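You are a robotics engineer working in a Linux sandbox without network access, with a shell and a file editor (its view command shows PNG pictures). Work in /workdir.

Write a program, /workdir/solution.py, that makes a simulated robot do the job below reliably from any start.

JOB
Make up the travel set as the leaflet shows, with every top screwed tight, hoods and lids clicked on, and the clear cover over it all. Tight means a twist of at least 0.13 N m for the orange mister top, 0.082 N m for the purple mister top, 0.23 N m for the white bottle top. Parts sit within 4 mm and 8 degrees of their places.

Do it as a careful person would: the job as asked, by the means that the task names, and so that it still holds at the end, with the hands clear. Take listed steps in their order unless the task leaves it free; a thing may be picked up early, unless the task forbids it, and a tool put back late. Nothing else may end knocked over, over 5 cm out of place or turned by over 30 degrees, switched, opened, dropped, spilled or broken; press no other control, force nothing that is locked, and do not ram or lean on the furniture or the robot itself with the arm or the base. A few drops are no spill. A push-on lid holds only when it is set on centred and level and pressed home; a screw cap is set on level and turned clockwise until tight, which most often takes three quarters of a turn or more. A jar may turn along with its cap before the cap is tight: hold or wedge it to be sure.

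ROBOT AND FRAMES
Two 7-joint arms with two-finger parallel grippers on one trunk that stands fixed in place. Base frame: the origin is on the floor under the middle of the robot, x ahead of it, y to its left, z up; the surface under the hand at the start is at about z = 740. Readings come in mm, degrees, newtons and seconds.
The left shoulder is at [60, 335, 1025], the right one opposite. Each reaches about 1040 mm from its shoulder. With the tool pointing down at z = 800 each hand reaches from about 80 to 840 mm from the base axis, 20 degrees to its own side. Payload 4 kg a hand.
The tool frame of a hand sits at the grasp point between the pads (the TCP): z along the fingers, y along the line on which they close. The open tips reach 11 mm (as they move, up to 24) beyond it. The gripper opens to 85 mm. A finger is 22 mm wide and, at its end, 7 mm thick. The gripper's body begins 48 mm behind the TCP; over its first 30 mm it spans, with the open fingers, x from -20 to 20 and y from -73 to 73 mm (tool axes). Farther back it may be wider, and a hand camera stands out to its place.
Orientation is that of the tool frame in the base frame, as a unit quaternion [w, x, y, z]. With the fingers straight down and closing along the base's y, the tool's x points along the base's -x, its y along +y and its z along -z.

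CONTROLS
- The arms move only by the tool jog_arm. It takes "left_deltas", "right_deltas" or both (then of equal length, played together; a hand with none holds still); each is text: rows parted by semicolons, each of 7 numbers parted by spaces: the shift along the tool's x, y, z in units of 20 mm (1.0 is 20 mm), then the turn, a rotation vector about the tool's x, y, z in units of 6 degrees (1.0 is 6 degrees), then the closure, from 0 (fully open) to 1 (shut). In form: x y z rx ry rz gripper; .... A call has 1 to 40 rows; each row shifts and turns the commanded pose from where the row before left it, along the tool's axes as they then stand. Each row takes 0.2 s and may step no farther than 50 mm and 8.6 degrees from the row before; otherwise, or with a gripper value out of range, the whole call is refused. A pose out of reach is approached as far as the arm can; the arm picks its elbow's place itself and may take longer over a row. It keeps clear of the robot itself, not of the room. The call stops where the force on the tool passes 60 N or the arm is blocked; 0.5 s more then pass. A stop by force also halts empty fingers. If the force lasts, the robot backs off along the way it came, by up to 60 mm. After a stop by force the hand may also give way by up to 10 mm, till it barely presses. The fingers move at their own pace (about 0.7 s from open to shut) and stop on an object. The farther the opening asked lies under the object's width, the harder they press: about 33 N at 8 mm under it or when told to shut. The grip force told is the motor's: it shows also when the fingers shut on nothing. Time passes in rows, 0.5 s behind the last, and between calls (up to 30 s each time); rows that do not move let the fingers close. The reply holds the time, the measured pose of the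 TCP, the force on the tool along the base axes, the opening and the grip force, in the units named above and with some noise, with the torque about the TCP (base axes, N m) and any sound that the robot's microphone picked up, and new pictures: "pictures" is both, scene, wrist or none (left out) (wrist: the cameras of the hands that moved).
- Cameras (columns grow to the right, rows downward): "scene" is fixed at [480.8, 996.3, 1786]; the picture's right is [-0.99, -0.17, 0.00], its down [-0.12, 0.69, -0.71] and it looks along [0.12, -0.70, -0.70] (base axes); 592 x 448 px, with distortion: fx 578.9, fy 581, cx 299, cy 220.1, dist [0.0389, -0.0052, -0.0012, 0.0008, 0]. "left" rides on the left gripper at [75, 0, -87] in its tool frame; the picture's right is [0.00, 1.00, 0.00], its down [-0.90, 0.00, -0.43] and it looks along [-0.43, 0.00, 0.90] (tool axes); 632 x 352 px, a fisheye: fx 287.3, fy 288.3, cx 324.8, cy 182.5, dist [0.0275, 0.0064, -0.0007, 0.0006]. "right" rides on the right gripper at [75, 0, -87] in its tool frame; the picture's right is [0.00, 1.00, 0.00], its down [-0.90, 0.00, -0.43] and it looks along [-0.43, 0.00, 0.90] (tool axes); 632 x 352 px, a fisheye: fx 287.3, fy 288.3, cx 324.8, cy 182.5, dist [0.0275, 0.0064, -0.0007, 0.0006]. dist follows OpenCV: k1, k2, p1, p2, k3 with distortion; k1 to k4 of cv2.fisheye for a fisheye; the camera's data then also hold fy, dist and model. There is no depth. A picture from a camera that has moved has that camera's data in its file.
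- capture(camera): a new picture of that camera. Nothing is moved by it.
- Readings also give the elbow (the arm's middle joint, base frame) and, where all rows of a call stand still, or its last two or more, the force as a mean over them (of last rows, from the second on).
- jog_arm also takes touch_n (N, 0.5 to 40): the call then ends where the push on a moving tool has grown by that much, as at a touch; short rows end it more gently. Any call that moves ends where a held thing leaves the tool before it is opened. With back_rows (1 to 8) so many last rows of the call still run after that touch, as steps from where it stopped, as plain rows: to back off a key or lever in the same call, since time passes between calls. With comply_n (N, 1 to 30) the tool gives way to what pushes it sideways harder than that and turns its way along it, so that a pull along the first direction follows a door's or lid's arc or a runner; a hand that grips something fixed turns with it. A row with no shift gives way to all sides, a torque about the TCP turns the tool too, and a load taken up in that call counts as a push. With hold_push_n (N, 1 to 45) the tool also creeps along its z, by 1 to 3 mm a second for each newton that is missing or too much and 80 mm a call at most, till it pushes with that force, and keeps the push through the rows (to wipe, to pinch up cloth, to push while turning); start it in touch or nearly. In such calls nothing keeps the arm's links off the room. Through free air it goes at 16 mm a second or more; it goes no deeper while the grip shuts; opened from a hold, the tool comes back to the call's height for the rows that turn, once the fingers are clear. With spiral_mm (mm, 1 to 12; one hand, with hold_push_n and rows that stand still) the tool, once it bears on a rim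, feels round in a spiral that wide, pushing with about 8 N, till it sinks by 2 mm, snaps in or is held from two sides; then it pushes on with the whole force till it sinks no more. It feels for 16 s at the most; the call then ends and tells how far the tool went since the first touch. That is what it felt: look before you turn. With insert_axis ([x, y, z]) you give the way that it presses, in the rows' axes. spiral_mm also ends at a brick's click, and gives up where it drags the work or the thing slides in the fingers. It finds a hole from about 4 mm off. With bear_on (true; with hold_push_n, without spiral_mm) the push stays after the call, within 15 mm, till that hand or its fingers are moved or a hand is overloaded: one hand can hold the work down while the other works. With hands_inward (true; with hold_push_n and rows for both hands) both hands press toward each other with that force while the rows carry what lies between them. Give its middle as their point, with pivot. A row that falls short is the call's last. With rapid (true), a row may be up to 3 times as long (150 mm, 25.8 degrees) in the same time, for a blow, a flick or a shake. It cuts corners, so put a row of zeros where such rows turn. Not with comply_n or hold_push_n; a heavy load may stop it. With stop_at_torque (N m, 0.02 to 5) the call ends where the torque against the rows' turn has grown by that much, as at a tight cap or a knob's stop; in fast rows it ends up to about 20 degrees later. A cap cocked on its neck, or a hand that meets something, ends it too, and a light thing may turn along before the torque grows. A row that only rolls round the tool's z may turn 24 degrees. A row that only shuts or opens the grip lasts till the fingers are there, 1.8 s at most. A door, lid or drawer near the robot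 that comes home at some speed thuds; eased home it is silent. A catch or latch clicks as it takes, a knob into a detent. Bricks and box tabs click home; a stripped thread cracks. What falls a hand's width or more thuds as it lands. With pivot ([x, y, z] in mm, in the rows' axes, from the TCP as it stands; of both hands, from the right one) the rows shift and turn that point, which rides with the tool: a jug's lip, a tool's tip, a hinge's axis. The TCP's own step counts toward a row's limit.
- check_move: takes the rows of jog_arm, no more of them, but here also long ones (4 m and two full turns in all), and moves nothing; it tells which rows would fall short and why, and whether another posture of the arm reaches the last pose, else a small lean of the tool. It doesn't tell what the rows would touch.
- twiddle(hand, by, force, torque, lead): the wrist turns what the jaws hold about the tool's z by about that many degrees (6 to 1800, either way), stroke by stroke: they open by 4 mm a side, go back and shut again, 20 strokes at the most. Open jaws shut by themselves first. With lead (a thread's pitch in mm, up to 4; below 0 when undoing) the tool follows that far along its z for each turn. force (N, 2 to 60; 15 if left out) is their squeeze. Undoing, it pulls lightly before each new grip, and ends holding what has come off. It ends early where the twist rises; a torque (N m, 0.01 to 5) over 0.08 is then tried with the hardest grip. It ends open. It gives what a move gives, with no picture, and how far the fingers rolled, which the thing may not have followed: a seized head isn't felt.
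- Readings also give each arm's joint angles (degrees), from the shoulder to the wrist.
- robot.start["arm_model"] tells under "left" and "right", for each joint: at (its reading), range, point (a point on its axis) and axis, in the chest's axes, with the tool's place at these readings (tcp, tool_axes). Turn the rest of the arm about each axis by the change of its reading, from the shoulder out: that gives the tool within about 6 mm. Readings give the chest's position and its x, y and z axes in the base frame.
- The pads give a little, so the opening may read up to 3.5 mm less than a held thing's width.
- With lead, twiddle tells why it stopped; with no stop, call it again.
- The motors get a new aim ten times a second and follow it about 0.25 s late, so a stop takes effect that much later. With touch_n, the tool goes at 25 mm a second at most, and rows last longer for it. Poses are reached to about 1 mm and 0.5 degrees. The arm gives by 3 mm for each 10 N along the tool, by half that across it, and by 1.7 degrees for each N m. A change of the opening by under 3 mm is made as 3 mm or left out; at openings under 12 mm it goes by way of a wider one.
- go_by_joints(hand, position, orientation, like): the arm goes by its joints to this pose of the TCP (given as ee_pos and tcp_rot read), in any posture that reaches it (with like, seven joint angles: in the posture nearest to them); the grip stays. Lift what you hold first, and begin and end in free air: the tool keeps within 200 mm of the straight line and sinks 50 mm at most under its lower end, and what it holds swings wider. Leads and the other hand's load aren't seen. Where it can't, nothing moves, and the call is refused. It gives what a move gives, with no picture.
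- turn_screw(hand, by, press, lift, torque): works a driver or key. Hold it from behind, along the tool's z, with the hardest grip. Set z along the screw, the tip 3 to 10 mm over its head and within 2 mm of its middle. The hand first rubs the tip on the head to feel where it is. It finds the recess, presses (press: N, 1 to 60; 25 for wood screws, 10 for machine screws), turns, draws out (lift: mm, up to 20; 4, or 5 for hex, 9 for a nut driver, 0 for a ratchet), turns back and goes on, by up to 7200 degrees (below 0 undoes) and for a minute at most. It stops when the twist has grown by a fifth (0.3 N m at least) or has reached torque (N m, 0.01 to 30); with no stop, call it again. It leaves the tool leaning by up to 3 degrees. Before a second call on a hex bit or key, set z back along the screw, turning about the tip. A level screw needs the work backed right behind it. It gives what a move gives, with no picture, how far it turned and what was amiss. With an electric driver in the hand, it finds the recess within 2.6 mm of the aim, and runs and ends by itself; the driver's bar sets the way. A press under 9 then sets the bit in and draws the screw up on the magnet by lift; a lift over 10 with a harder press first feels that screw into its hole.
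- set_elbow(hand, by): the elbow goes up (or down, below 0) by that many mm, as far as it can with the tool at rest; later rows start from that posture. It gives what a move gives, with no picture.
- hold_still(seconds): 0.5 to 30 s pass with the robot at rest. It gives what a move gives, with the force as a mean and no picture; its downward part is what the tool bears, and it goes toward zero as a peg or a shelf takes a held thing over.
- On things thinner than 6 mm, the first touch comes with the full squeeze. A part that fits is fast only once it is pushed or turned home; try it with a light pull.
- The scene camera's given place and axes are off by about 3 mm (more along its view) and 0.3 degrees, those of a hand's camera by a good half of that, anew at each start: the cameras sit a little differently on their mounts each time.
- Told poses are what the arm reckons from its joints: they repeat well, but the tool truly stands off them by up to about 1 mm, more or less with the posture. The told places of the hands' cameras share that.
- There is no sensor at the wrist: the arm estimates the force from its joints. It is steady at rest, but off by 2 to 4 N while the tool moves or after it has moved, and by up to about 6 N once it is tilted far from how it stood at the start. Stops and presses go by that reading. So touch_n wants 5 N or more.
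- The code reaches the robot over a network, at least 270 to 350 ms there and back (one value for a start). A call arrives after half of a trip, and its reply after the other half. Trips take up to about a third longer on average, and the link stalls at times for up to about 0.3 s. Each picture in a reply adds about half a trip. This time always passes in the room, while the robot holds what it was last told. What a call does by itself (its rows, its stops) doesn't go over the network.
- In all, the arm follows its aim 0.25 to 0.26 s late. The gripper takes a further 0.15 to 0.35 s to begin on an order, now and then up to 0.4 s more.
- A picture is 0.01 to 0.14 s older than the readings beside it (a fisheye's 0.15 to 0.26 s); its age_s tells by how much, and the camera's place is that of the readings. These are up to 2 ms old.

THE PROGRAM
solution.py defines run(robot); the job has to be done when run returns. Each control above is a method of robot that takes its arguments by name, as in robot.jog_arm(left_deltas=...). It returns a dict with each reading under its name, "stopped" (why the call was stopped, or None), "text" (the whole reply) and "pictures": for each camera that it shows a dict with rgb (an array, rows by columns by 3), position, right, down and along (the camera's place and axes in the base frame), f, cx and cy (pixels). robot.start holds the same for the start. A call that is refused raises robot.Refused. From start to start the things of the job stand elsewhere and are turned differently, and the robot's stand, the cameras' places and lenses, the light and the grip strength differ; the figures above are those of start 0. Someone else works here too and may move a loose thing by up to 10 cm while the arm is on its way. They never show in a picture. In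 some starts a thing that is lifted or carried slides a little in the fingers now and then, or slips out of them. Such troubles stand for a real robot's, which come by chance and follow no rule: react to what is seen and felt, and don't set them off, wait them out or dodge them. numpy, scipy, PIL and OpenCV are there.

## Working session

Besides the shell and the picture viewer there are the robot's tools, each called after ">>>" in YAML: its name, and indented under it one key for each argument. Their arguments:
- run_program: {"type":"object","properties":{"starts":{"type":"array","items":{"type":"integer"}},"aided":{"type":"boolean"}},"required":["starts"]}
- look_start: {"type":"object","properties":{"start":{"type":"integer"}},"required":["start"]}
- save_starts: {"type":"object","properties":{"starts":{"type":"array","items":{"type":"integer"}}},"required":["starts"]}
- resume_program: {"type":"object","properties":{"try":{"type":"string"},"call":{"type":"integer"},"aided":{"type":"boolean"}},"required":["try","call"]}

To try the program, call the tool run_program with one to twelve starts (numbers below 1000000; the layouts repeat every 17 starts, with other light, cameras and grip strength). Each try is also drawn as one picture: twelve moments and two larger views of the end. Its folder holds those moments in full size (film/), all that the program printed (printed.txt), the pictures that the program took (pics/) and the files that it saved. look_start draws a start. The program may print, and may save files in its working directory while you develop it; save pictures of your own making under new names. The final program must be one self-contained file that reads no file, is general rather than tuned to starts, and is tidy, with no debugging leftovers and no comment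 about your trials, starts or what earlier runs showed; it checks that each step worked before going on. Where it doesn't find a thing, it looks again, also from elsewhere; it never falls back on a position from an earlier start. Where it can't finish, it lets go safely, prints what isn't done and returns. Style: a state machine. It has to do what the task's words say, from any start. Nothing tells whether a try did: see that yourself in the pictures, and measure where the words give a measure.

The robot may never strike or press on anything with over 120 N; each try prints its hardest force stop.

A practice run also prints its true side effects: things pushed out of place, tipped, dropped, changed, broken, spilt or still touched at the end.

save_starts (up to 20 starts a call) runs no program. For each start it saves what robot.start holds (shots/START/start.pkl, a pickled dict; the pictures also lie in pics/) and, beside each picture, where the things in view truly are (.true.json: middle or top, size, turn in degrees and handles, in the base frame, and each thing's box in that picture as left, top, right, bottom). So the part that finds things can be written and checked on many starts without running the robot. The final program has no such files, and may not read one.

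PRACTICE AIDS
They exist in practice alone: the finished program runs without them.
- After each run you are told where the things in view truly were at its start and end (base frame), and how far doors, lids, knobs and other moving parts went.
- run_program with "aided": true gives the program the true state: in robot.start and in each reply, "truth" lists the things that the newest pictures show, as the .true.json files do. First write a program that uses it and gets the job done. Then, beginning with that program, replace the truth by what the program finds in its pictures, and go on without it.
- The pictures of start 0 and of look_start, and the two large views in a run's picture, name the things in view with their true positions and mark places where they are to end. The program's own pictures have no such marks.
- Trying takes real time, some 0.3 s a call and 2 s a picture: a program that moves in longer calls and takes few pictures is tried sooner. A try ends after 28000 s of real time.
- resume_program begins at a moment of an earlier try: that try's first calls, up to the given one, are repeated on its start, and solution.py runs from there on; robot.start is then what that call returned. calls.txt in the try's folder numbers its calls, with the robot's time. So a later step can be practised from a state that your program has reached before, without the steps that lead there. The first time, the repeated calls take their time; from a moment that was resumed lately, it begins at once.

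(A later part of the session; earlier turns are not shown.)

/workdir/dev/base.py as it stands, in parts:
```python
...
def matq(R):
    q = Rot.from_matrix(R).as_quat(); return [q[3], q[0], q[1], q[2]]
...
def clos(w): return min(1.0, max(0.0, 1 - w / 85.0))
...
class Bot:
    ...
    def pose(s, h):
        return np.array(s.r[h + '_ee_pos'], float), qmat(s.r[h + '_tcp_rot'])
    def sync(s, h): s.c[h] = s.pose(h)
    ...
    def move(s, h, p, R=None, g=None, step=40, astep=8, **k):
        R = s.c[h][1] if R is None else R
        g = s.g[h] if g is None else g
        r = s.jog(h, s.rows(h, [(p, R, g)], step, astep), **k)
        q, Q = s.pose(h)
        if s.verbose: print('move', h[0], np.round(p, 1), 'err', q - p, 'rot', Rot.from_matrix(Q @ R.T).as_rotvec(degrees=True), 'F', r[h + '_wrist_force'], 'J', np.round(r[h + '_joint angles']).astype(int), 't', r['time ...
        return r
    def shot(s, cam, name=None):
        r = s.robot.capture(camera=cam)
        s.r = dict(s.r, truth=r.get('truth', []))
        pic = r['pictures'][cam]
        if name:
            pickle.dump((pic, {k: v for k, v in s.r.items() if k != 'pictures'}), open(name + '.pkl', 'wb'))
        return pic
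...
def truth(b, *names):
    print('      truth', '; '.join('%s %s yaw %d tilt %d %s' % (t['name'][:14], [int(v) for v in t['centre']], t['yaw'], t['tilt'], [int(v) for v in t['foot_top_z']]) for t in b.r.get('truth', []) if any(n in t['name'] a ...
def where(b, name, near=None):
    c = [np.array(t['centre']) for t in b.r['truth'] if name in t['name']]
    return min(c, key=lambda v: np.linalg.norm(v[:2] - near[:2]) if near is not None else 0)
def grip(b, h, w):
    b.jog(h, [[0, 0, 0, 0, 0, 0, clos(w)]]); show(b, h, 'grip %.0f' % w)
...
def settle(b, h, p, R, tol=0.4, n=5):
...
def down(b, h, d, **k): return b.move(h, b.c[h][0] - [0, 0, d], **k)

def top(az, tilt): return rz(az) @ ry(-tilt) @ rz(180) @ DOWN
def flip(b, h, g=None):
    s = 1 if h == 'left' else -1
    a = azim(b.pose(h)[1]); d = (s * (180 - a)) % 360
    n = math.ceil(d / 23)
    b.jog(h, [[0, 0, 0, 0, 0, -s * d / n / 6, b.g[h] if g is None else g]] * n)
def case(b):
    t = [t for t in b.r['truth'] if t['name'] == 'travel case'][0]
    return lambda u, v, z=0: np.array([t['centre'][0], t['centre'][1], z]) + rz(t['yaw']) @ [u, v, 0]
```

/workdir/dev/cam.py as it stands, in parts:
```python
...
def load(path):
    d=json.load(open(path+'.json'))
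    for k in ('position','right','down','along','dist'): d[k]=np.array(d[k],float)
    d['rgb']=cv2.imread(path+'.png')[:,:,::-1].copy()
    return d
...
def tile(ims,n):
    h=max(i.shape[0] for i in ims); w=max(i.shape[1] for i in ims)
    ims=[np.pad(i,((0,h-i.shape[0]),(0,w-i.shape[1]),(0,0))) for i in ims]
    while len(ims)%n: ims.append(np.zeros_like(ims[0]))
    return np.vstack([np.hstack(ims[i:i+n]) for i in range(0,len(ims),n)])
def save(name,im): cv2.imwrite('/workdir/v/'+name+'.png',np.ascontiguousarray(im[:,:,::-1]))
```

```bash
cd /workdir; cat $(ls -d runs/* | tail -1)/printed.txt | cut -c1-200
```

```text
grip 50 169.2 [689.2, -30.7, 799.0] az 170.4 F [3.8, 1.4, -3.9] M [-0.11, -0.44, -0.34] open 50.3 0.0 
grip 15 170.8 [700.4, -32.7, 850.4] az -160.1 F [0.3, -0.6, 0.6] M [-0.01, -0.11, 0.28] open 26.9 37.0 
start rel 0.0 [700.4, -32.7, 850.4] R [0.3, -0.5, 0.8] [-0.03, -0.12, 0.29] 37.1 -103.0 
100 rel 65.9 [699.4, -33.2, 849.7] R [-1.1, -0.2, 3.1] [-0.04, 0.07, 0.02] 36.3 -137.0 
140 rel 104.7 [699.2, -33.0, 849.4] R [-2.9, -0.4, 2.2] [0.01, -0.17, 0.08] 36.8 -138.0 
170 rel 129.1 [699.1, -32.6, 848.9] R [-2.0, -1.7, 4.8] [0.11, 0.15, 0.16] 36.9 -144.0 
grip 40 181.9 [698.9, -32.6, 848.8] az 29.7 F [0.3, -0.8, 0.1] M [0.15, 0.04, 0.16] open 40.0 0.0 
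move r [700.  -32.6 849. ] err [ 0.5 -0.5 -3. ] rot [-0.19 -0.27  0.28] F [-1.8, 0.4, -2.6] J [ 22  70 -17  25  16  86  -9] t 187.1 
grip 15 188.6 [700.5, -33.1, 846.1] az -159.8 F [-1.8, 0.5, -1.9] M [-0.07, -0.19, 0.02] open 26.9 36.8 
push 10 rel 0.0 [700.4, -32.4, 845.9] R [-5.3, -0.6, 9.8] [-0.29, -0.01, 0.03] 36.9 -143.0 
  turn rel 7.7 [700.3, -33.1, 846.0] R [-2.3, -0.7, 10.7] [-0.2, 0.26, 0.07] 36.5 -165.0 
  turn rel 9.6 [700.1, -33.1, 846.0] R [-2.3, -2.9, 11.1] [0.05, 0.27, 0.12] 37.0 167.0 
  turn rel 8.8 [699.8, -33.3, 845.9] R [-3.5, -2.1, 8.2] [-0.11, 0.26, 0.08] 37.0 136.0 
      truth travel case [668, 27, 755] yaw -91 tilt 0 [740, 770]; yellow squeeze [699, -32, 791] yaw 136 tilt 0 [748, 834]
grip 40 198.7 [699.6, -33.7, 845.6] az 110.2 F [-0.3, -0.1, -0.8] M [-0.07, 0.0, 0.02] open 39.6 0.1 
   !! short by [ 0.8  0.5 -7.8] []
move r [700.  -32.6 849. ] err [ 0.8  0.5 -7.8] rot [ 0.46 -0.62  0.15] F [-1.0, 0.3, -0.2] J [ 22  69 -15  27  14  84  -8] t 201.8 
grip 15 203.2 [700.5, -31.8, 840.8] az -160.0 F [-0.7, -0.3, -0.6] M [0.18, -0.25, 0.09] open 26.9 37.1 
push 20 rel 8.8 [701.0, -31.7, 840.7] R [-7.5, -3.5, 20.0] [0.03, 0.08, 0.01] 36.9 136.0 
  turn rel 23.7 [701.3, -32.5, 840.6] R [-7.3, -5.7, 20.2] [-0.05, 0.18, 0.2] 36.8 121.0 
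  turn rel 23.5 [701.1, -33.4, 840.5] R [-7.1, -5.7, 20.9] [-0.32, 0.15, 0.12] 36.7 91.0 
  turn rel 23.6 [700.0, -33.9, 840.5] R [-8.3, -4.5, 18.9] [-0.59, 0.15, 0.25] 37.0 61.0 
      truth travel case [669, 27, 755] yaw -91 tilt 0 [740, 770]; yellow squeeze [700, -32, 791] yaw 61 tilt 0 [748, 834]
grip 40 213.4 [700.6, -34.1, 840.1] az 110.2 F [-0.7, -0.9, -0.5] M [0.03, -0.25, -0.03] open 39.6 0.1 
   !! short by [ -0.3   2.6 -16.1] []
move r [700.  -32.6 849. ] err [ -0.3   2.6 -16.1] rot [ 0.79  0.14 -0.19] F [0.6, -1.0, -0.8] J [ 22  70 -12  27  11  84  -8] t 216.6 
grip 15 218.0 [700.4, -30.6, 832.9] az -160.3 F [-0.5, -2.1, -0.3] M [0.1, -0.28, 0.04] open 35.2 36.7 
push 30 rel 22.5 [702.8, -31.0, 829.8] R [-7.6, -6.9, 29.7] [-0.15, -0.01, 0.25] 36.7 96.0 
  turn rel 23.5 [703.3, -32.7, 826.5] R [-7.7, -8.9, 26.4] [-0.18, -0.05, 0.53] 36.3 67.0 
  turn rel 24.0 [703.3, -34.1, 825.2] R [-7.4, -10.1, 29.2] [-0.35, 0.27, 0.38] 36.9 38.0 
  turn rel 21.4 [701.3, -34.4, 818.8] R [-12.1, -11.5, 25.7] [-0.1, -0.05, 0.34] 37.0 5.0 
      truth travel case [669, 28, 755] yaw -91 tilt 0 [740, 770]; yellow squeeze [700, -32, 791] yaw 5 tilt 0 [748, 834]
   !! short by [  1.5  -4.4 -14. ] []
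grip 40 228.9 [701.2, -34.4, 818.9] az 110.0 F [-1.1, -0.9, -1.9] M [-0.03, -0.29, 0.08] open 40.0 0.0 
   !! short by [  5.8  -2.8 -26.3] []
move r [700.  -32.6 849. ] err [  5.8  -2.8 -26.3] rot [-0.28 -0.4   0.15] F [12.1, -2.8, -8.2] J [ 23  71 -10  26  10  84  -7] t 232.6 
grip 15 234.2 [706.6, -35.5, 823.7] az -160.3 F [13.7, -2.2, -3.1] M [-0.15, -0.26, 0.12] open 36.4 37.1 
push 40 rel 21.5 [708.0, -32.7, 816.1] R [-3.6, -11.8, 34.1] [0.25, -0.15, 0.2] 37.2 80.0 
  turn rel 39.9 [712.5, -35.4, 807.6] R [0.2, -0.5, 0.3] [-0.14, -0.1, 0.07] 36.7 80.0 stopped in row 2 (left hand): the held thing left 
  turn rel 39.8 [716.0, -39.2, 807.4] R [-9.4, -11.4, 36.2] [-0.63, 0.48, 0.4] 36.9 50.0 
  turn rel 46.5 [716.2, -44.4, 796.2] R [-10.8, -14.9, 36.5] [-0.51, 0.93, 0.56] 36.6 27.0 
      truth travel case [681, 29, 755] yaw -94 tilt 0 [740, 770]; yellow squeeze [708, -32, 791] yaw 27 tilt 0 [748, 834]
```

```bash
cd /workdir; python3 - <<'E'
import json,numpy as np
S={'l':np.array([60,335]),'r':np.array([60,-335])}
for k in range(17):
    T={}
    for t in json.load(open(f'shots/{k}/pics/000_scene.true.json'))['things']: T.setdefault(t['name'],[]).append(t)
    c=T['travel case'][0]; a=np.radians(c['yaw']); u=np.array([np.cos(a),np.sin(a)]); v=np.array([-u[1],u[0]])
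    W=[np.array(c['centre'][:2])+u*x+v*31 for x in(-120,-60,0,60,120)]
    d=lambda h,p:int(np.linalg.norm(np.array(p[:2])-S[h]))
    print(k,c['centre'][:2],c['yaw'],'L',[d('l',w) for w in W[:3]],'R',[d('r',w) for w in W],'misterL',[d('l',m['centre']) for m in T['mister bottle']],'rack',[d('r',T[n][0]['centre']) for n in('purple mister top','orange mister top','dropper') if n in T],'cover',d('l',T['case cover'][0]['centre']),d('l',c['centre']))
E
cat > dev/e11.py <<'E'
SH = {'left': np.array([60, 335, 1025.]), 'right': np.array([60, -335, 1025.])}
def bearing(h, p): return np.degrees(np.arctan2(p[1] - SH[h][1], p[0] - SH[h][0]))
def run(robot):
    b = Bot(robot); b.verbose = False
    def go(h, p, t, da=0):
        R = top(bearing(h, p) + da, t)
        b.move(h, p, R); r = b.r
        print(h[0], p, t, da, 'err', b.pose(h)[0] - p, 'J', np.round(r[h + '_joint angles']).astype(int), 'E', np.round(r[h + '_elbow']).astype(int), 'F', r[h + '_wrist_force'], r[h + '_moment'], r['time_s'])
    flip(b, 'left'); go('left', [400, 450, 1050], 10)
    flip(b, 'right'); h = 'right'
    go(h, [550, -250, 1000], 20)
    for k in range(2):
        go(h, [530, -130, 900], 35); go(h, [780, 170, 950], 35); go(h, [780, 170, 930], 45, 40); go(h, [780, 170, 930], 45, -40)
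        go(h, [780, 170, 950], 35); go(h, [850, -200, 930], 35); go(h, [540, -400, 900], 35); go(h, [760, -80, 930], 35, 50); go(h, [760, -80, 930], 35, -50)
    b.r = robot.set_elbow(hand=h, by=-100); b.sync(h); print(np.round(b.r['right_joint angles']), b.r['right_elbow'])
    go(h, [530, -130, 900], 35); go(h, [780, 170, 950], 35); go(h, [530, -130, 900], 35)
    go(h, [400, -450, 1050], 10)
    h = 'left'
    for k in range(2):
        go(h, [530, 280, 900], 35); go(h, [700, 0, 930], 35); go(h, [530, 30, 930], 35); go(h, [790, 270, 930], 35); go(h, [760, 150, 930], 35, 50); go(h, [760, 150, 930], 35, -50)
E
cat dev/base.py dev/e11.py > solution.py
```

```text
0 [733.0, 34.0] -96.0 L [739, 751, 766] R [865, 827, 793, 761, 733] misterL [764, 815] rack [749, 719, 665] cover 680 737
1 [713.0, 46.0] -96.0 L [717, 728, 743] R [855, 817, 781, 748, 719] misterL [765, 802] rack [676, 664, 652] cover 624 714
2 [730.0, 35.0] -82.0 L [706, 731, 760] R [843, 816, 794, 775, 761] misterL [758, 818] rack [742, 713, 664] cover 668 734
3 [731.0, 25.0] -87.0 L [720, 741, 766] R [846, 816, 789, 766, 748] misterL [831, 795] rack [751, 735, 713] cover 634 739
4 [721.0, 49.0] -97.0 L [726, 736, 750] R [865, 825, 789, 755, 725] misterL [790, 750] rack [728, 718, 709] cover 687 720
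5 [729.0, 42.0] -96.0 L [734, 744, 759] R [866, 828, 793, 761, 732] misterL [707, 816] rack [667, 671, 693] cover 613 730
6 [703.0, 32.0] -85.0 L [687, 710, 737] R [824, 794, 768, 746, 728] misterL [791, 820] rack [686, 674, 664] cover 619 710
7 [737.0, 54.0] -99.0 L [745, 751, 763] R [883, 843, 805, 770, 738] misterL [737, 794] rack [671, 674, 697] cover 732 733
8 [673.0, 38.0] -91.0 L [670, 687, 709] R [812, 776, 743, 714, 689] misterL [802, 825] rack [783, 753, 700] cover 688 681
9 [668.0, 26.0] -91.0 L [668, 686, 710] R [801, 765, 733, 705, 680] misterL [773, 803] rack [684, 687, 705] cover 720 682
10 [708.0, 54.0] -77.0 L [669, 698, 731] R [828, 805, 785, 769, 758] misterL [761, 821] rack [701, 720, 772] cover 649 706
11 [730.0, 60.0] -92.0 L [722, 735, 753] R [872, 836, 804, 774, 748] misterL [790, 860] rack [714, 700, 683] cover 689 724
12 [722.0, 63.0] -92.0 L [713, 727, 744] R [867, 831, 798, 768, 742] misterL [829, 772] rack [737, 715, 682] cover 614 715
13 [710.0, 42.0] -75.0 L [670, 702, 737] R [819, 798, 781, 768, 760] misterL [773, 818] rack [662, 674, 714] cover 684 712
14 [681.0, 53.0] -89.0 L [669, 687, 710] R [825, 790, 758, 731, 707] misterL [776, 885] rack [807, 786, 753] cover 617 682
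15 [733.0, 24.0] -91.0 L [731, 748, 769] R [852, 819, 790, 763, 741] misterL [764, 828] rack [740, 709, 653] cover 659 741
16 [723.0, 38.0] -86.0 L [707, 728, 753] R [845, 815, 788, 766, 747] misterL [777, 810] rack [674, 694, 747] cover 643 726
```

>>> run_program:
  starts: [9]

```text
start 9: the program ran to its end; ended at 114 s after 39 calls; force stops 0; side effects: none; picture: runs/016_start9/film.png
truly, at the start (base frame, mm): travel case middle [668.0, 26.0, 755.0], turned -91.0 degrees; mister bottle middle [646.0, -170.0, 785.0], turned -99.0 degrees; mister bottle middle [616.0, -245.0, 785.0], turned -86.0 degrees; green squeeze bottle middle [558.0, 48.0, 783.0], turned -82.0 degrees; yellow squeeze bottle middle [532.0, -99.0, 783.0], turned -85.0 degrees; pink squeeze bottle middle [559.0, -31.0, 783.0], turned -91.0 degrees; cream pot middle [550.0, 185.0, 755.0], turned -72.0 degrees; cream pot middle [539.0, 109.0, 755.0], turned -99.0 degrees; travel funnel middle [565.0, 286.0, 767.0], turned -87.0 degrees; dropper middle [764.0, -387.0, 788.0], turned -80.0 degrees; cream spatula middle [756.0, -337.0, 785.0], turned -80.0 degrees; case cover middle [777.0, 405.0, 806.0], turned 8.0 degrees; orange mister top middle [745.0, -273.0, 803.0], turned -80.0 degrees; orange mister hood middle [661.0, -281.0, 752.0], turned -84.0 degrees; purple mister top middle [735.0, -219.0, 803.0], turned -80.0 degrees; purple mister hood middle [645.0, -357.0, 752.0], turned -89.0 degrees
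truly, at the end (base frame, mm): travel case middle [668.0, 26.0, 755.0], turned -91.0 degrees; mister bottle middle [646.0, -170.0, 785.0], turned -99.0 degrees; mister bottle middle [616.0, -245.0, 785.0], turned -86.0 degrees; green squeeze bottle middle [558.0, 48.0, 783.0], turned -82.0 degrees; yellow squeeze bottle middle [532.0, -99.0, 783.0], turned -85.0 degrees; pink squeeze bottle middle [559.0, -31.0, 783.0], turned -91.0 degrees; cream pot middle [550.0, 185.0, 755.0], turned -72.0 degrees; cream pot middle [539.0, 109.0, 755.0], turned -99.0 degrees; travel funnel middle [565.0, 286.0, 767.0], turned -87.0 degrees; dropper middle [764.0, -387.0, 788.0], turned -80.0 degrees; cream spatula middle [756.0, -337.0, 785.0], turned -80.0 degrees; case cover middle [777.0, 405.0, 806.0], turned 8.0 degrees; orange mister top middle [745.0, -273.0, 803.0], turned -80.0 degrees; orange mister hood middle [661.0, -281.0, 752.0], turned -84.0 degrees; purple mister top middle [735.0, -219.0, 803.0], turned -80.0 degrees; purple mister hood middle [645.0, -357.0, 752.0], turned -89.0 degrees
, 0.04, 0.0] 61.4
r [760, -80, 930] 35 -50 err [-0.4  0.4  1.3] J [ 52  62  60  54 -26  59 -46] E [ 297  -39 1215] F [1.2, -0.1, -0.8] [-0.08, -0.08, 0.26] 65.0
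[ 56.  77.  99.  54. -67.  74. -31.] [300.2, 4.0, 1111.7]
r [530, -130, 900] 35 0 err [ 0.   0.5 -0.5] J [ 66  32  60 126 -95  30  89] E [ 161 -124 1378] F [2.7, 0.7, -0.6] [-0.07, 0.12, 0.17] 71.3
r [780, 170, 950] 35 0 err [ 0.7  0.  -0.4] J [ 44  70  62  24 -64  64  13] E [ 351  -60 1165] F [2.2, 0.5, -1.3] [0.04, 0.06, 0.0] 74.5
r [530, -130, 900] 35 0 err [-0.5  1.2 -0.1] J [ 65  31  59 125 -94  29  89] E [ 162 -131 1381] F [2.4, 0.0, -1.8] [0.11, -0.02, 0.18] 77.7
r [400, -450, 1050] 10 0 err [ 0.5  0.1 -0.7] J [ 60  22 107 108 -28  72  35] E [ 154 -193 1412] F [-0.2, -1.3, -0.6] [0.43, -0.11, 0.16] 80.5
l [530, 280, 900] 35 0 err [-0.5 -0.1 -0.4] J [  46   25   53  132 -103   22  100] E [ 190  205 1405] F [1.1, 0.1, -1.4] [0.04, -0.04, -0.04] 83.2
l [700, 0, 930] 35 0 err [-0.2 -1.   0.1] J [ 54  48  51  81 -63  40  44] E [ 252   79 1303] F [-0.3, 1.0, -1.6] [-0.03, -0.2, -0.07] 86.0
l [530, 30, 930] 35 0 err [-0.4 -0.5 -0.3] J [ 64  27  43 115 -72  21  67] E [ 153  158 1397] F [0.1, 1.3, -2.1] [-0.19, -0.18, 0.02] 88.0
l [790, 270, 930] 35 0 err [0.5 0.6 0.1] J [ 32  51  55  78 -67  44  44] E [ 344  163 1287] F [1.8, 0.9, 0.0] [-0.01, 0.16, -0.02] 90.7
l [760, 150, 930] 35 50 err [ 0.4 -0.3  0. ] J [ 54  72  88  60 -56  66 -31] E [ 304   11 1150] F [1.8, 3.8, -1.4] [-0.33, 0.04, -0.11] 92.9
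l [760, 150, 930] 35 -50 err [ 0.1 -1.2 -0.2] J [  4  51   6  58 -41  60  81] E [ 388  310 1288] F [-0.1, 0.8, -0.6] [0.05, -0.17, -0.05] 96.3
l [530, 280, 900] 35 0 err [ 0.2 -0.4  0.8] J [-22  23 -35 130 -70 -14  73] E [ 205  395 1414] F [0.7, 1.2, -2.6] [-0.03, -0.16, -0.15] 99.1
l [700, 0, 930] 35 0 err [ 0.3 -0.6  0.1] J [   2   50  -48   79 -117  -39  137] E [ 380  323 1299] F [-0.9, 0.2, -1.8] [-0.13, -0.15, 0.15] 102.4
l [530, 30, 930] 35 0 err [ 1.2 -1.5 -0.1] J [   1   31  -44  112 -107  -22  114] E [ 270  335 1389] F [0.6, -0.1, -1.7] [0.01, -0.16, 0.01] 105.0
l [790, 270, 930] 35 0 err [ 0.  -2.   0.9] J [ -18   50  -45   76 -120  -38  140] E [ 362  434 1298] F [0.5, 0.2, -1.5] [0.09, -0.02, 0.01] 108.3
l [760, 150, 930] 35 50 err [-0.1 -1.5  0.2] J [  18   53  -22   58 -124  -65   93] E [ 380  232 1280] F [2.4, 0.3, -0.2] [0.07, 0.27, 0.1] 110.3
l [760, 150, 930] 35 -50 err [ 0.5 -1.9  0.1] J [ -24   75  -93   71 -100  -62  175] E [ 426  505 1138] F [0.7, 0.4, -1.7] [0.0, -0.12, -0.2] 113.6
```

```bash
cd /workdir; cat $(ls -d runs/* | tail -1)/printed.txt | cut -c1-220
```

```text
l [400, 450, 1050] 10 0 err [-0.5 -0.3  0.3] J [ 62  19 106 108 -24  70  31] E [ 139  208 1420] F [-0.7, 1.2, 0.8] [-0.07, -0.14, 0.09] 5.5
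r [550, -250, 1000] 20 0 err [0.3 0.2 0.5] J [ 63  37  88 103 -53  65  49] E [ 188 -104 1356] F [0.5, -1.4, -2.0] [0.07, -0.1, 0.12] 10.1
r [530, -130, 900] 35 0 err [ 0.  -0.3 -0.5] J [ 68  34  64 126 -94  33  88] E [ 158 -110 1370] F [1.7, 0.2, -2.1] [0.11, -0.33, 0.22] 11.8
r [780, 170, 950] 35 0 err [ 0.1  0.3 -0.1] J [ 44  70  64  22 -66  65  12] E [ 352  -60 1162] F [2.1, 0.2, -0.6] [0.08, -0.15, 0.12] 15.0
r [780, 170, 930] 45 40 err [-0.2 -0.5  0.4] J [ 26  77  43   9 -79  71  60] E [ 431 -154 1118] F [1.9, 1.1, -0.8] [0.01, 0.08, 0.07] 17.2
r [780, 170, 930] 45 -40 err [-0.4  0.6  1.2] J [ 52  79  85  12 -50  68 -48] E [ 323  -10 1101] F [0.4, 0.2, -1.4] [0.03, -0.37, 0.2] 21.6
r [780, 170, 950] 35 0 err [0.  0.9 1.3] J [ 43  69  55  23 -57  63  12] E [ 352  -65 1171] F [2.3, -0.9, -3.6] [0.25, -0.11, 0.16] 23.8
r [850, -200, 930] 35 0 err [-0.1  0.5  0.4] J [ 30  58  54  60 -64  50  34] E [ 376 -155 1241] F [1.6, 0.7, -1.0] [0.0, -0.06, 0.07] 26.6
r [540, -400, 900] 35 0 err [-0.9  0.9  0.4] J [  31   26   53  130 -100   24   98] E [ 225 -239 1401] F [1.4, -0.7, -1.1] [0.34, 0.02, 0.15] 29.4
r [760, -80, 930] 35 50 err [-0.4  0.3  0.2] J [ 20  57  34  52 -64  73  86] E [ 394 -214 1253] F [2.1, 0.8, -0.9] [-0.11, 0.01, 0.07] 32.2
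r [760, -80, 930] 35 -50 err [-0.4  0.2  0.2] J [ 56  70  82  54 -50  66 -36] E [ 293   -6 1160] F [1.6, 1.7, -1.0] [-0.33, 0.09, 0.03] 36.5
r [530, -130, 900] 35 0 err [-0.7  0.1  0.8] J [ 20  22  -3 124 -29  -1  30] E [ 210 -281 1415] F [2.5, 1.5, -1.3] [0.04, 0.02, -0.09] 39.2
r [780, 170, 950] 35 0 err [-0.8  1.4  1.8] J [ 38  66  22  23 -23  58   6] E [ 366  -95 1193] F [0.8, 0.2, -2.2] [0.21, -0.33, -0.19] 43.0
r [780, 170, 930] 45 40 err [-0.7  1.1 -0.3] J [ 23  78  -3   6 -34  69  57] E [ 439 -172 1115] F [1.0, 2.2, -0.9] [-0.07, 0.04, 0.06] 45.9
r [780, 170, 930] 45 -40 err [ 0.1 -0.5  0.5] J [ 51  78  75  10 -40  68 -50] E [ 328  -16 1106] F [1.2, -0.5, -2.0] [0.19, -0.24, 0.11] 49.3
r [780, 170, 950] 35 0 err [-1.   1.8  1.9] J [ 42  67  40  23 -42  60  10] E [ 356  -77 1185] F [1.5, 0.5, -0.7] [0.15, -0.09, 0.04] 51.4
r [850, -200, 930] 35 0 err [-1.1  0.1 -0.2] J [ 25  54  39  60 -48  43  27] E [ 374 -190 1267] F [1.3, -0.4, -1.4] [0.08, -0.03, 0.08] 54.3
r [540, -400, 900] 35 0 err [-1.5  1.5  0.1] J [-24  21 -19 128 -61  -7  63] E [ 194 -395 1418] F [1.8, 0.1, -1.4] [-0.12, 0.03, 0.11] 57.7
r [760, -80, 930] 35 50 err [ 0.1 -0.1  1.2] J [  5  54  -5  52 -31  60  74] E [ 401 -304 1269] F [0.8, 1.2, -1.5] [-0.1, 0.04, 0.0] 61.4
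r [760, -80, 930] 35 -50 err [-0.4  0.4  1.3] J [ 52  62  60  54 -26  59 -46] E [ 297  -39 1215] F [1.2, -0.1, -0.8] [-0.08, -0.08, 0.26] 65.0
[ 56.  77.  99.  54. -67.  74. -31.] [300.2, 4.0, 1111.7]
r [530, -130, 900] 35 0 err [ 0.   0.5 -0.5] J [ 66  32  60 126 -95  30  89] E [ 161 -124 1378] F [2.7, 0.7, -0.6] [-0.07, 0.12, 0.17] 71.3
r [780, 170, 950] 35 0 err [ 0.7  0.  -0.4] J [ 44  70  62  24 -64  64  13] E [ 351  -60 1165] F [2.2, 0.5, -1.3] [0.04, 0.06, 0.0] 74.5
r [530, -130, 900] 35 0 err [-0.5  1.2 -0.1] J [ 65  31  59 125 -94  29  89] E [ 162 -131 1381] F [2.4, 0.0, -1.8] [0.11, -0.02, 0.18] 77.7
r [400, -450, 1050] 10 0 err [ 0.5  0.1 -0.7] J [ 60  22 107 108 -28  72  35] E [ 154 -193 1412] F [-0.2, -1.3, -0.6] [0.43, -0.11, 0.16] 80.5
l [530, 280, 900] 35 0 err [-0.5 -0.1 -0.4] J [  46   25   53  132 -103   22  100] E [ 190  205 1405] F [1.1, 0.1, -1.4] [0.04, -0.04, -0.04] 83.2
l [700, 0, 930] 35 0 err [-0.2 -1.   0.1] J [ 54  48  51  81 -63  40  44] E [ 252   79 1303] F [-0.3, 1.0, -1.6] [-0.03, -0.2, -0.07] 86.0
l [530, 30, 930] 35 0 err [-0.4 -0.5 -0.3] J [ 64  27  43 115 -72  21  67] E [ 153  158 1397] F [0.1, 1.3, -2.1] [-0.19, -0.18, 0.02] 88.0
l [790, 270, 930] 35 0 err [0.5 0.6 0.1] J [ 32  51  55  78 -67  44  44] E [ 344  163 1287] F [1.8, 0.9, 0.0] [-0.01, 0.16, -0.02] 90.7
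l [760, 150, 930] 35 50 err [ 0.4 -0.3  0. ] J [ 54  72  88  60 -56  66 -31] E [ 304   11 1150] F [1.8, 3.8, -1.4] [-0.33, 0.04, -0.11] 92.9
l [760, 150, 930] 35 -50 err [ 0.1 -1.2 -0.2] J [  4  51   6  58 -41  60  81] E [ 388  310 1288] F [-0.1, 0.8, -0.6] [0.05, -0.17, -0.05] 96.3
l [530, 280, 900] 35 0 err [ 0.2 -0.4  0.8] J [-22  23 -35 130 -70 -14  73] E [ 205  395 1414] F [0.7, 1.2, -2.6] [-0.03, -0.16, -0.15] 99.1
l [700, 0, 930] 35 0 err [ 0.3 -0.6  0.1] J [   2   50  -48   79 -117  -39  137] E [ 380  323 1299] F [-0.9, 0.2, -1.8] [-0.13, -0.15, 0.15] 102.4
l [530, 30, 930] 35 0 err [ 1.2 -1.5 -0.1] J [   1   31  -44  112 -107  -22  114] E [ 270  335 1389] F [0.6, -0.1, -1.7] [0.01, -0.16, 0.01] 105.0
l [790, 270, 930] 35 0 err [ 0.  -2.   0.9] J [ -18   50  -45   76 -120  -38  140] E [ 362  434 1298] F [0.5, 0.2, -1.5] [0.09, -0.02, 0.01] 108.3
l [760, 150, 930] 35 50 err [-0.1 -1.5  0.2] J [  18   53  -22   58 -124  -65   93] E [ 380  232 1280] F [2.4, 0.3, -0.2] [0.07, 0.27, 0.1] 110.3
l [760, 150, 930] 35 -50 err [ 0.5 -1.9  0.1] J [ -24   75  -93   71 -100  -62  175] E [ 426  505 1138] F [0.7, 0.4, -1.7] [0.0, -0.12, -0.2] 113.6
```

```bash
cd /workdir; cat >> dev/base.py <<'E'

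SH = {'left': np.array([60, 335, 1025.]), 'right': np.array([60, -335, 1025.])}
UP = np.array([0, 0, 1.0])
def bearing(h, p): return np.degrees(np.arctan2(p[1] - SH[h][1], p[0] - SH[h][0]))
def gp(G, R, d=12): return np.array(G, float) - R[:, 2] * d
def G_of(b, h, d=12):
    p, R = b.pose(h); return p + R[:, 2] * d
def joints(b, h, p, R):
    s = 1 if h == 'right' else -1
    like = [s * bearing(h, p) - 35, 40, -60, 100, 70, 45, -s * 60 * (1 if h == 'right' else -1)]
    t = b.r['time_s']
    b.r = b.robot.go_by_joints(hand=h, position=[float(x) for x in p], orientation=[float(x) for x in matq(R)], like=like)
    b.sync(h); print('joints', h[0], np.round(p), 'err', b.pose(h)[0] - p, np.round(b.r[h + '_joint angles']), 'dt %.1f' % (b.r['time_s'] - t), b.r['stopped'] or '')
def pick(b, h, P, gz, tilt, w, name, az=None, lift=100, wopen=None, squeeze=8):
    G = np.array([P[0], P[1], gz]); R = top(bearing(h, G) if az is None else az, tilt)
    joints(b, h, gp([G[0], G[1], 960], R), R)
    b.move(h, gp(G + 80 * UP, R), R, g=clos(wopen or w + 18)); b.shot(h, name + '_look')
    b.move(h, gp(G + 25 * UP, R), R); b.move(h, gp(G, R), R, step=10, touch_n=8); grip(b, h, w - squeeze)
    b.shot(h, name + '_grip')
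    b.move(h, gp(G + lift * UP, R), R, step=20); b.shot(h, name + '_held')
def carry(b, h, Q, gz, tilt, name, az=None, via=None):
    R = top(bearing(h, Q) if az is None else az, tilt); G = np.array([Q[0], Q[1], gz])
    back = R[:, 2] * [1, 1, 0]; back /= np.linalg.norm(back)
    z = via or max(gz, G_of(b, h)[2])
    b.move(h, gp([*G_of(b, h)[:2], z], b.c[h][1])); b.move(h, gp([*(G - back * 35)[:2], z], R), R)
    b.move(h, gp(G - back * 35, R), R); b.shot(h, name + '_aim')
    settle(b, h, gp(G, R), R); b.shot(h, name + '_over')
    return R
E
cat > dev/e12.py <<'E'
def run(robot):
    b = Bot(robot); h = 'right'
    R = top(20, 10); joints(b, 'left', [400, 450, 1050], R)
    C = case(b)
    M = sorted([np.array(t['centre']) for t in b.r['truth'] if t['name'] == 'mister bottle'], key=lambda p: -p[1])
    for i, P in enumerate(M):
        pick(b, h, P, 800, 38, 33, 'm%d' % i, lift=105); truth(b, 'mister bottle')
        C = case(b); Q = C(-120 + 60 * i, 31)
        R = carry(b, h, Q, 838, 38, 'm%d' % i); truth(b, 'mister bottle', 'travel case'); print(Q)
        down(b, h, 33, step=4, touch_n=6); truth(b, 'mister bottle', 'travel case')
        grip(b, h, 45); down(b, h, -90); b.shot(h, 'm%d_set' % i); truth(b, 'mister bottle', 'travel case')
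    P = where(b, 'orange mister top')
    pick(b, h, P, 835, 38, 24, 'o', lift=90); truth(b, 'orange mister top')
    Q = where(b, 'mister bottle', C(-120, 31))
    R = carry(b, h, Q, 928, 38, 'o'); truth(b, 'orange mister top', 'mister bottle')
    down(b, h, 64, step=8, touch_n=6); truth(b, 'orange mister top', 'mister bottle')
    settle(b, h, gp([Q[0], Q[1], 860], R), R); b.shot(h, 'o_near'); truth(b, 'orange mister top', 'mister bottle')
    down(b, h, 20, step=2, touch_n=6); truth(b, 'orange mister top', 'mister bottle'); b.shot(h, 'o_on')
E
cat dev/base.py dev/e12.py > solution.py
```

```text
(no output)
```

>>> run_program:
  starts: [0]
  aided: true

```text
start 0: the program ran to its end; ended at 129 s after 75 calls; force stops 0; side effects: kit mister0 top is still touched; picture: runs/017_start0/film.png
truly, at the start (base frame, mm): travel case middle [733.0, 34.0, 755.0], turned -96.0 degrees; mister bottle middle [632.0, -172.0, 785.0], turned -102.0 degrees; mister bottle middle [641.0, -237.0, 785.0], turned -86.0 degrees; green squeeze bottle middle [606.0, 38.0, 783.0], turned -95.0 degrees; yellow squeeze bottle middle [536.0, -132.0, 783.0], turned -110.0 degrees; pink squeeze bottle middle [565.0, -18.0, 783.0], turned -95.0 degrees; cream pot middle [584.0, 211.0, 755.0], turned -81.0 degrees; cream pot middle [543.0, 115.0, 755.0], turned -74.0 degrees; travel funnel middle [563.0, 290.0, 767.0], turned -107.0 degrees; dropper middle [725.0, -347.0, 788.0], turned -114.0 degrees; cream spatula middle [746.0, -301.0, 785.0], turned -114.0 degrees; case cover middle [734.0, 432.0, 806.0], turned -3.0 degrees; orange mister top middle [773.0, -242.0, 803.0], turned -114.0 degrees; orange mister hood middle [652.0, -306.0, 752.0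], turned -89.0 degrees; purple mister top middle [796.0, -192.0, 803.0], turned -114.0 degrees; purple mister hood middle [581.0, -367.0, 752.0], turned -70.0 degrees
truly, at the end (base frame, mm): travel case middle [733.0, 34.0, 755.0], turned -96.0 degrees; mister bottle middle [777.0, 151.0, 793.0], turned -84.0 degrees; mister bottle middle [769.0, 91.0, 793.0], turned -65.0 degrees; green squeeze bottle middle [606.0, 38.0, 783.0], turned -95.0 degrees; yellow squeeze bottle middle [536.0, -132.0, 783.0], turned -110.0 degrees; pink squeeze bottle middle [565.0, -18.0, 783.0], turned -95.0 degrees; cream pot middle [584.0, 211.0, 755.0], turned -81.0 degrees; cream pot middle [543.0, 115.0, 755.0], turned -74.0 degrees; travel funnel middle [563.0, 290.0, 767.0], turned -107.0 degrees; dropper middle [725.0, -347.0, 788.0], turned -114.0 degrees; cream spatula middle [746.0, -302.0, 785.0], turned -114.0 degrees; case cover middle [734.0, 432.0, 806.0], turned -3.0 degrees; orange mister top middle [776.0, 150.0, 821.0], turned -88.0 degrees; orange mister hood middle [652.0, -306.0, 752.0], turned -89.0 degrees; purple mister top middle [796.0, -192.0, 803.0], turned -114.0 degrees; purple mister hood middle [581.0, -367.0, 752.0], turned -70.0 degrees
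, 755] yaw -96 tilt 0 [740, 770]; mister bottle [776, 151, 793] yaw -84 tilt 0 [748, 838]; mister bottle [769, 91, 793] yaw -65 tilt 0 [748, 838]
joints r [ 766. -243.  969.] err [-0.47  0.26 -0.06] [-20.  45. -49.  82.  62.  37. -44.] dt 3.1 
move r [ 765.7 -243.   924.5] err [ 0.33 -0.54  0.04] rot [-0.01  0.11 -0.03] F [1.5, 1.2, -0.2] J [-17  47 -44  85  67  31 -50] t 90.2 
move r [ 765.7 -243.   869.5] err [ 1.03 -0.84  0.74] rot [ 0.03  0.12 -0.14] F [1.6, 1.5, -0.6] J [-14  50 -36  88  76  24 -60] t 92.8 
move r [ 765.7 -243.   844.5] err [ 1.33 -0.24  0.34] rot [-0.01  0.11 -0.03] F [0.2, 2.1, -2.2] J [-12  51 -32  89  80  21 -66] t 94.6 
grip 16 96.7 [766.9, -243.2, 845.3] az -172.7 F [0.0, 0.8, 0.2] M [-0.05, -0.21, 0.17] open 24.1 32.4 
move r [ 765.7 -243.   934.5] err [ 0.83 -0.44  0.54] rot [ 0.01 -0.14 -0.03] F [0.4, -0.2, -0.3] J [-18  47 -45  85  66  32 -49] t 99.3 
      truth orange mister  [773, -243, 893] yaw -115 tilt 0 [840, 946]
move r [ 766.5 -243.4  937.5] err [ 1.08 -0.8   0.24] rot [-0.    0.   -0.04] F [0.5, 1.6, 0.2] J [-18  47 -45  84  66  33 -48] t 101.1 
move r [740.9 127.2 937.5] err [ 0.97 -0.29 -0.76] rot [-0.01 -0.12  0.26] F [0.3, -0.6, -1.4] J [ 15  62 -53  56  64  46 -31] t 104.1 
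move r [740.9 127.2 937.5] err [ 1.37 -0.79  0.04] rot [-0.08 -0.15  0.12] F [0.6, -0.6, -1.3] J [ 15  62 -52  56  64  46 -31] t 105.1 
settle 4 [-0.19  0.55 -0.06]
      truth mister bottle [776, 151, 793] yaw -84 tilt 0 [748, 838]; mister bottle [769, 91, 793] yaw -65 tilt 0 [748, 838]; orange mister  [774, 150, 894] yaw -88 tilt 0 [841, 947]
move r [769.  147.  873.4] err [ 0.8  -0.33 -0.54] rot [-0.2  -0.01  0.05] F [1.3, -0.7, -0.1] J [ 18  70 -51  48  66  43 -30] t 117.3 
      truth mister bottle [776, 151, 793] yaw -84 tilt 0 [748, 838]; mister bottle [769, 91, 793] yaw -65 tilt 0 [748, 838]; orange mister  [775, 150, 831] yaw -88 tilt 0 [777, 884]
settle 4 [0.41 0.25 1.34]
      truth mister bottle [776, 151, 793] yaw -84 tilt 0 [748, 838]; mister bottle [769, 91, 793] yaw -65 tilt 0 [748, 838]; orange mister  [775, 150, 828] yaw -88 tilt 0 [775, 881]
move r [769.2 147.1 849.7] err [ 1.59  0.3  13.98] rot [-0.05 -0.53  0.09] F [1.0, -0.9, 0.0] J [ 19  70 -50  48  66  42 -31] t 127.9 stopped in row 8 (right hand): the force on the tool changed by as muc
      truth mister bottle [777, 151, 793] yaw -84 tilt 0 [748, 839]; mister bottle [769, 91, 793] yaw -65 tilt 0 [748, 838]; orange mister  [776, 150, 821] yaw -88 tilt 1 [768, 875]
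```

```bash
cd /workdir; cat $(ls -d runs/* | tail -1)/printed.txt | cut -c1-190 | grep -v '^move' ; tail -1 $(ls -d runs/* | tail -1)/calls.txt
```

```text
joints l [ 400  450 1050] err [-0.2 -0.5  0.3] [-92.  19. -91. 104.  24.  68. -26.] dt 9.4 
joints r [ 625. -174.  969.] err [ 0.21 -0.48 -0.06] [-24.  34. -59. 107.  74.  32. -62.] dt 11.3 
grip 25 29.3 [625.5, -172.6, 809.2] az -164.3 F [1.1, 1.8, 0.3] M [-0.15, 0.14, 0.06] open 32.3 25.5 
      truth mister bottle [632, -171, 890] yaw -102 tilt 0 [845, 936]; mister bottle [641, -237, 785] yaw -86 tilt 0 [740, 830]
settle 1 [0.04 0.14 0.44]
      truth travel case [733, 34, 755] yaw -96 tilt 0 [740, 770]; mister bottle [776, 150, 824] yaw -84 tilt 0 [779, 870]; mister bottle [641, -237, 785] yaw -86 tilt 0 [740, 830]
[776.37 150.1    0.  ]
      truth travel case [733, 34, 755] yaw -96 tilt 0 [740, 770]; mister bottle [776, 151, 793] yaw -84 tilt 0 [748, 839]; mister bottle [641, -237, 785] yaw -86 tilt 0 [740, 830]
grip 45 47.2 [770.2, 146.3, 814.3] az -146.1 F [1.2, -1.3, -0.1] M [0.28, 0.08, 0.18] open 45.5 0.1 
      truth travel case [733, 34, 755] yaw -96 tilt 0 [740, 770]; mister bottle [777, 151, 793] yaw -84 tilt 0 [748, 838]; mister bottle [641, -237, 785] yaw -86 tilt 0 [740, 830]
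joints r [ 634. -238.  969.] err [-0.31 -0.57  0.24] [-31.  34. -59. 108.  74.  31. -63.] dt 4.3 
grip 25 60.8 [633.9, -237.3, 809.1] az -170.4 F [1.0, 1.2, -0.9] M [-0.07, 0.1, 0.21] open 32.0 25.1 
      truth mister bottle [777, 151, 793] yaw -84 tilt 0 [748, 838]; mister bottle [641, -237, 890] yaw -86 tilt 0 [845, 936]
settle 4 [-0.16 -0.23 -0.66]
      truth travel case [733, 34, 755] yaw -96 tilt 0 [740, 770]; mister bottle [777, 151, 793] yaw -84 tilt 0 [748, 838]; mister bottle [770, 90, 823] yaw -65 tilt 0 [778, 868]
[770.1   90.43   0.  ]
      truth travel case [733, 34, 755] yaw -96 tilt 0 [740, 770]; mister bottle [776, 151, 793] yaw -84 tilt 0 [748, 838]; mister bottle [770, 91, 793] yaw -65 tilt 0 [748, 839]
grip 45 84.2 [763.6, 87.6, 816.9] az -149.0 F [0.6, 0.8, -0.5] M [0.06, 0.0, 0.29] open 45.2 0.0 
      truth travel case [733, 34, 755] yaw -96 tilt 0 [740, 770]; mister bottle [776, 151, 793] yaw -84 tilt 0 [748, 838]; mister bottle [769, 91, 793] yaw -65 tilt 0 [748, 838]
joints r [ 766. -243.  969.] err [-0.47  0.26 -0.06] [-20.  45. -49.  82.  62.  37. -44.] dt 3.1 
grip 16 96.7 [766.9, -243.2, 845.3] az -172.7 F [0.0, 0.8, 0.2] M [-0.05, -0.21, 0.17] open 24.1 32.4 
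      truth orange mister  [773, -243, 893] yaw -115 tilt 0 [840, 946]
settle 4 [-0.19  0.55 -0.06]
      truth mister bottle [776, 151, 793] yaw -84 tilt 0 [748, 838]; mister bottle [769, 91, 793] yaw -65 tilt 0 [748, 838]; orange mister  [774, 150, 894] yaw -88 tilt 0 [841, 947]
      truth mister bottle [776, 151, 793] yaw -84 tilt 0 [748, 838]; mister bottle [769, 91, 793] yaw -65 tilt 0 [748, 838]; orange mister  [775, 150, 831] yaw -88 tilt 0 [777, 884]
settle 4 [0.41 0.25 1.34]
      truth mister bottle [776, 151, 793] yaw -84 tilt 0 [748, 838]; mister bottle [769, 91, 793] yaw -65 tilt 0 [748, 838]; orange mister  [775, 150, 828] yaw -88 tilt 0 [775, 881]
      truth mister bottle [777, 151, 793] yaw -84 tilt 0 [748, 839]; mister bottle [769, 91, 793] yaw -65 tilt 0 [748, 838]; orange mister  [776, 150, 821] yaw -88 tilt 1 [768, 875]
75 128.3 s capture
```

```bash
cd /workdir; cat > dev/mont.py <<'E'
import sys; sys.path.insert(0,'/workdir/dev')
from cam import *
import glob
run=sys.argv[1]; run=glob.glob('/workdir/runs/'+run+'*')[0]
ims=[]
for n in sys.argv[3:]:
    p,r=pickle.load(open(f'{run}/{n}.pkl','rb'))
    im=p['rgb'].copy(); cv2.putText(im,n,(5,20),0,.7,(255,255,0),2); ims.append(im)
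save('a',tile(ims,int(sys.argv[2])))
E
python3 dev/mont.py 017 3 m0_look m0_grip m0_held m0_aim m0_over m1_set o_look o_held o_aim o_over o_near o_on
```

```text
(no output)
```

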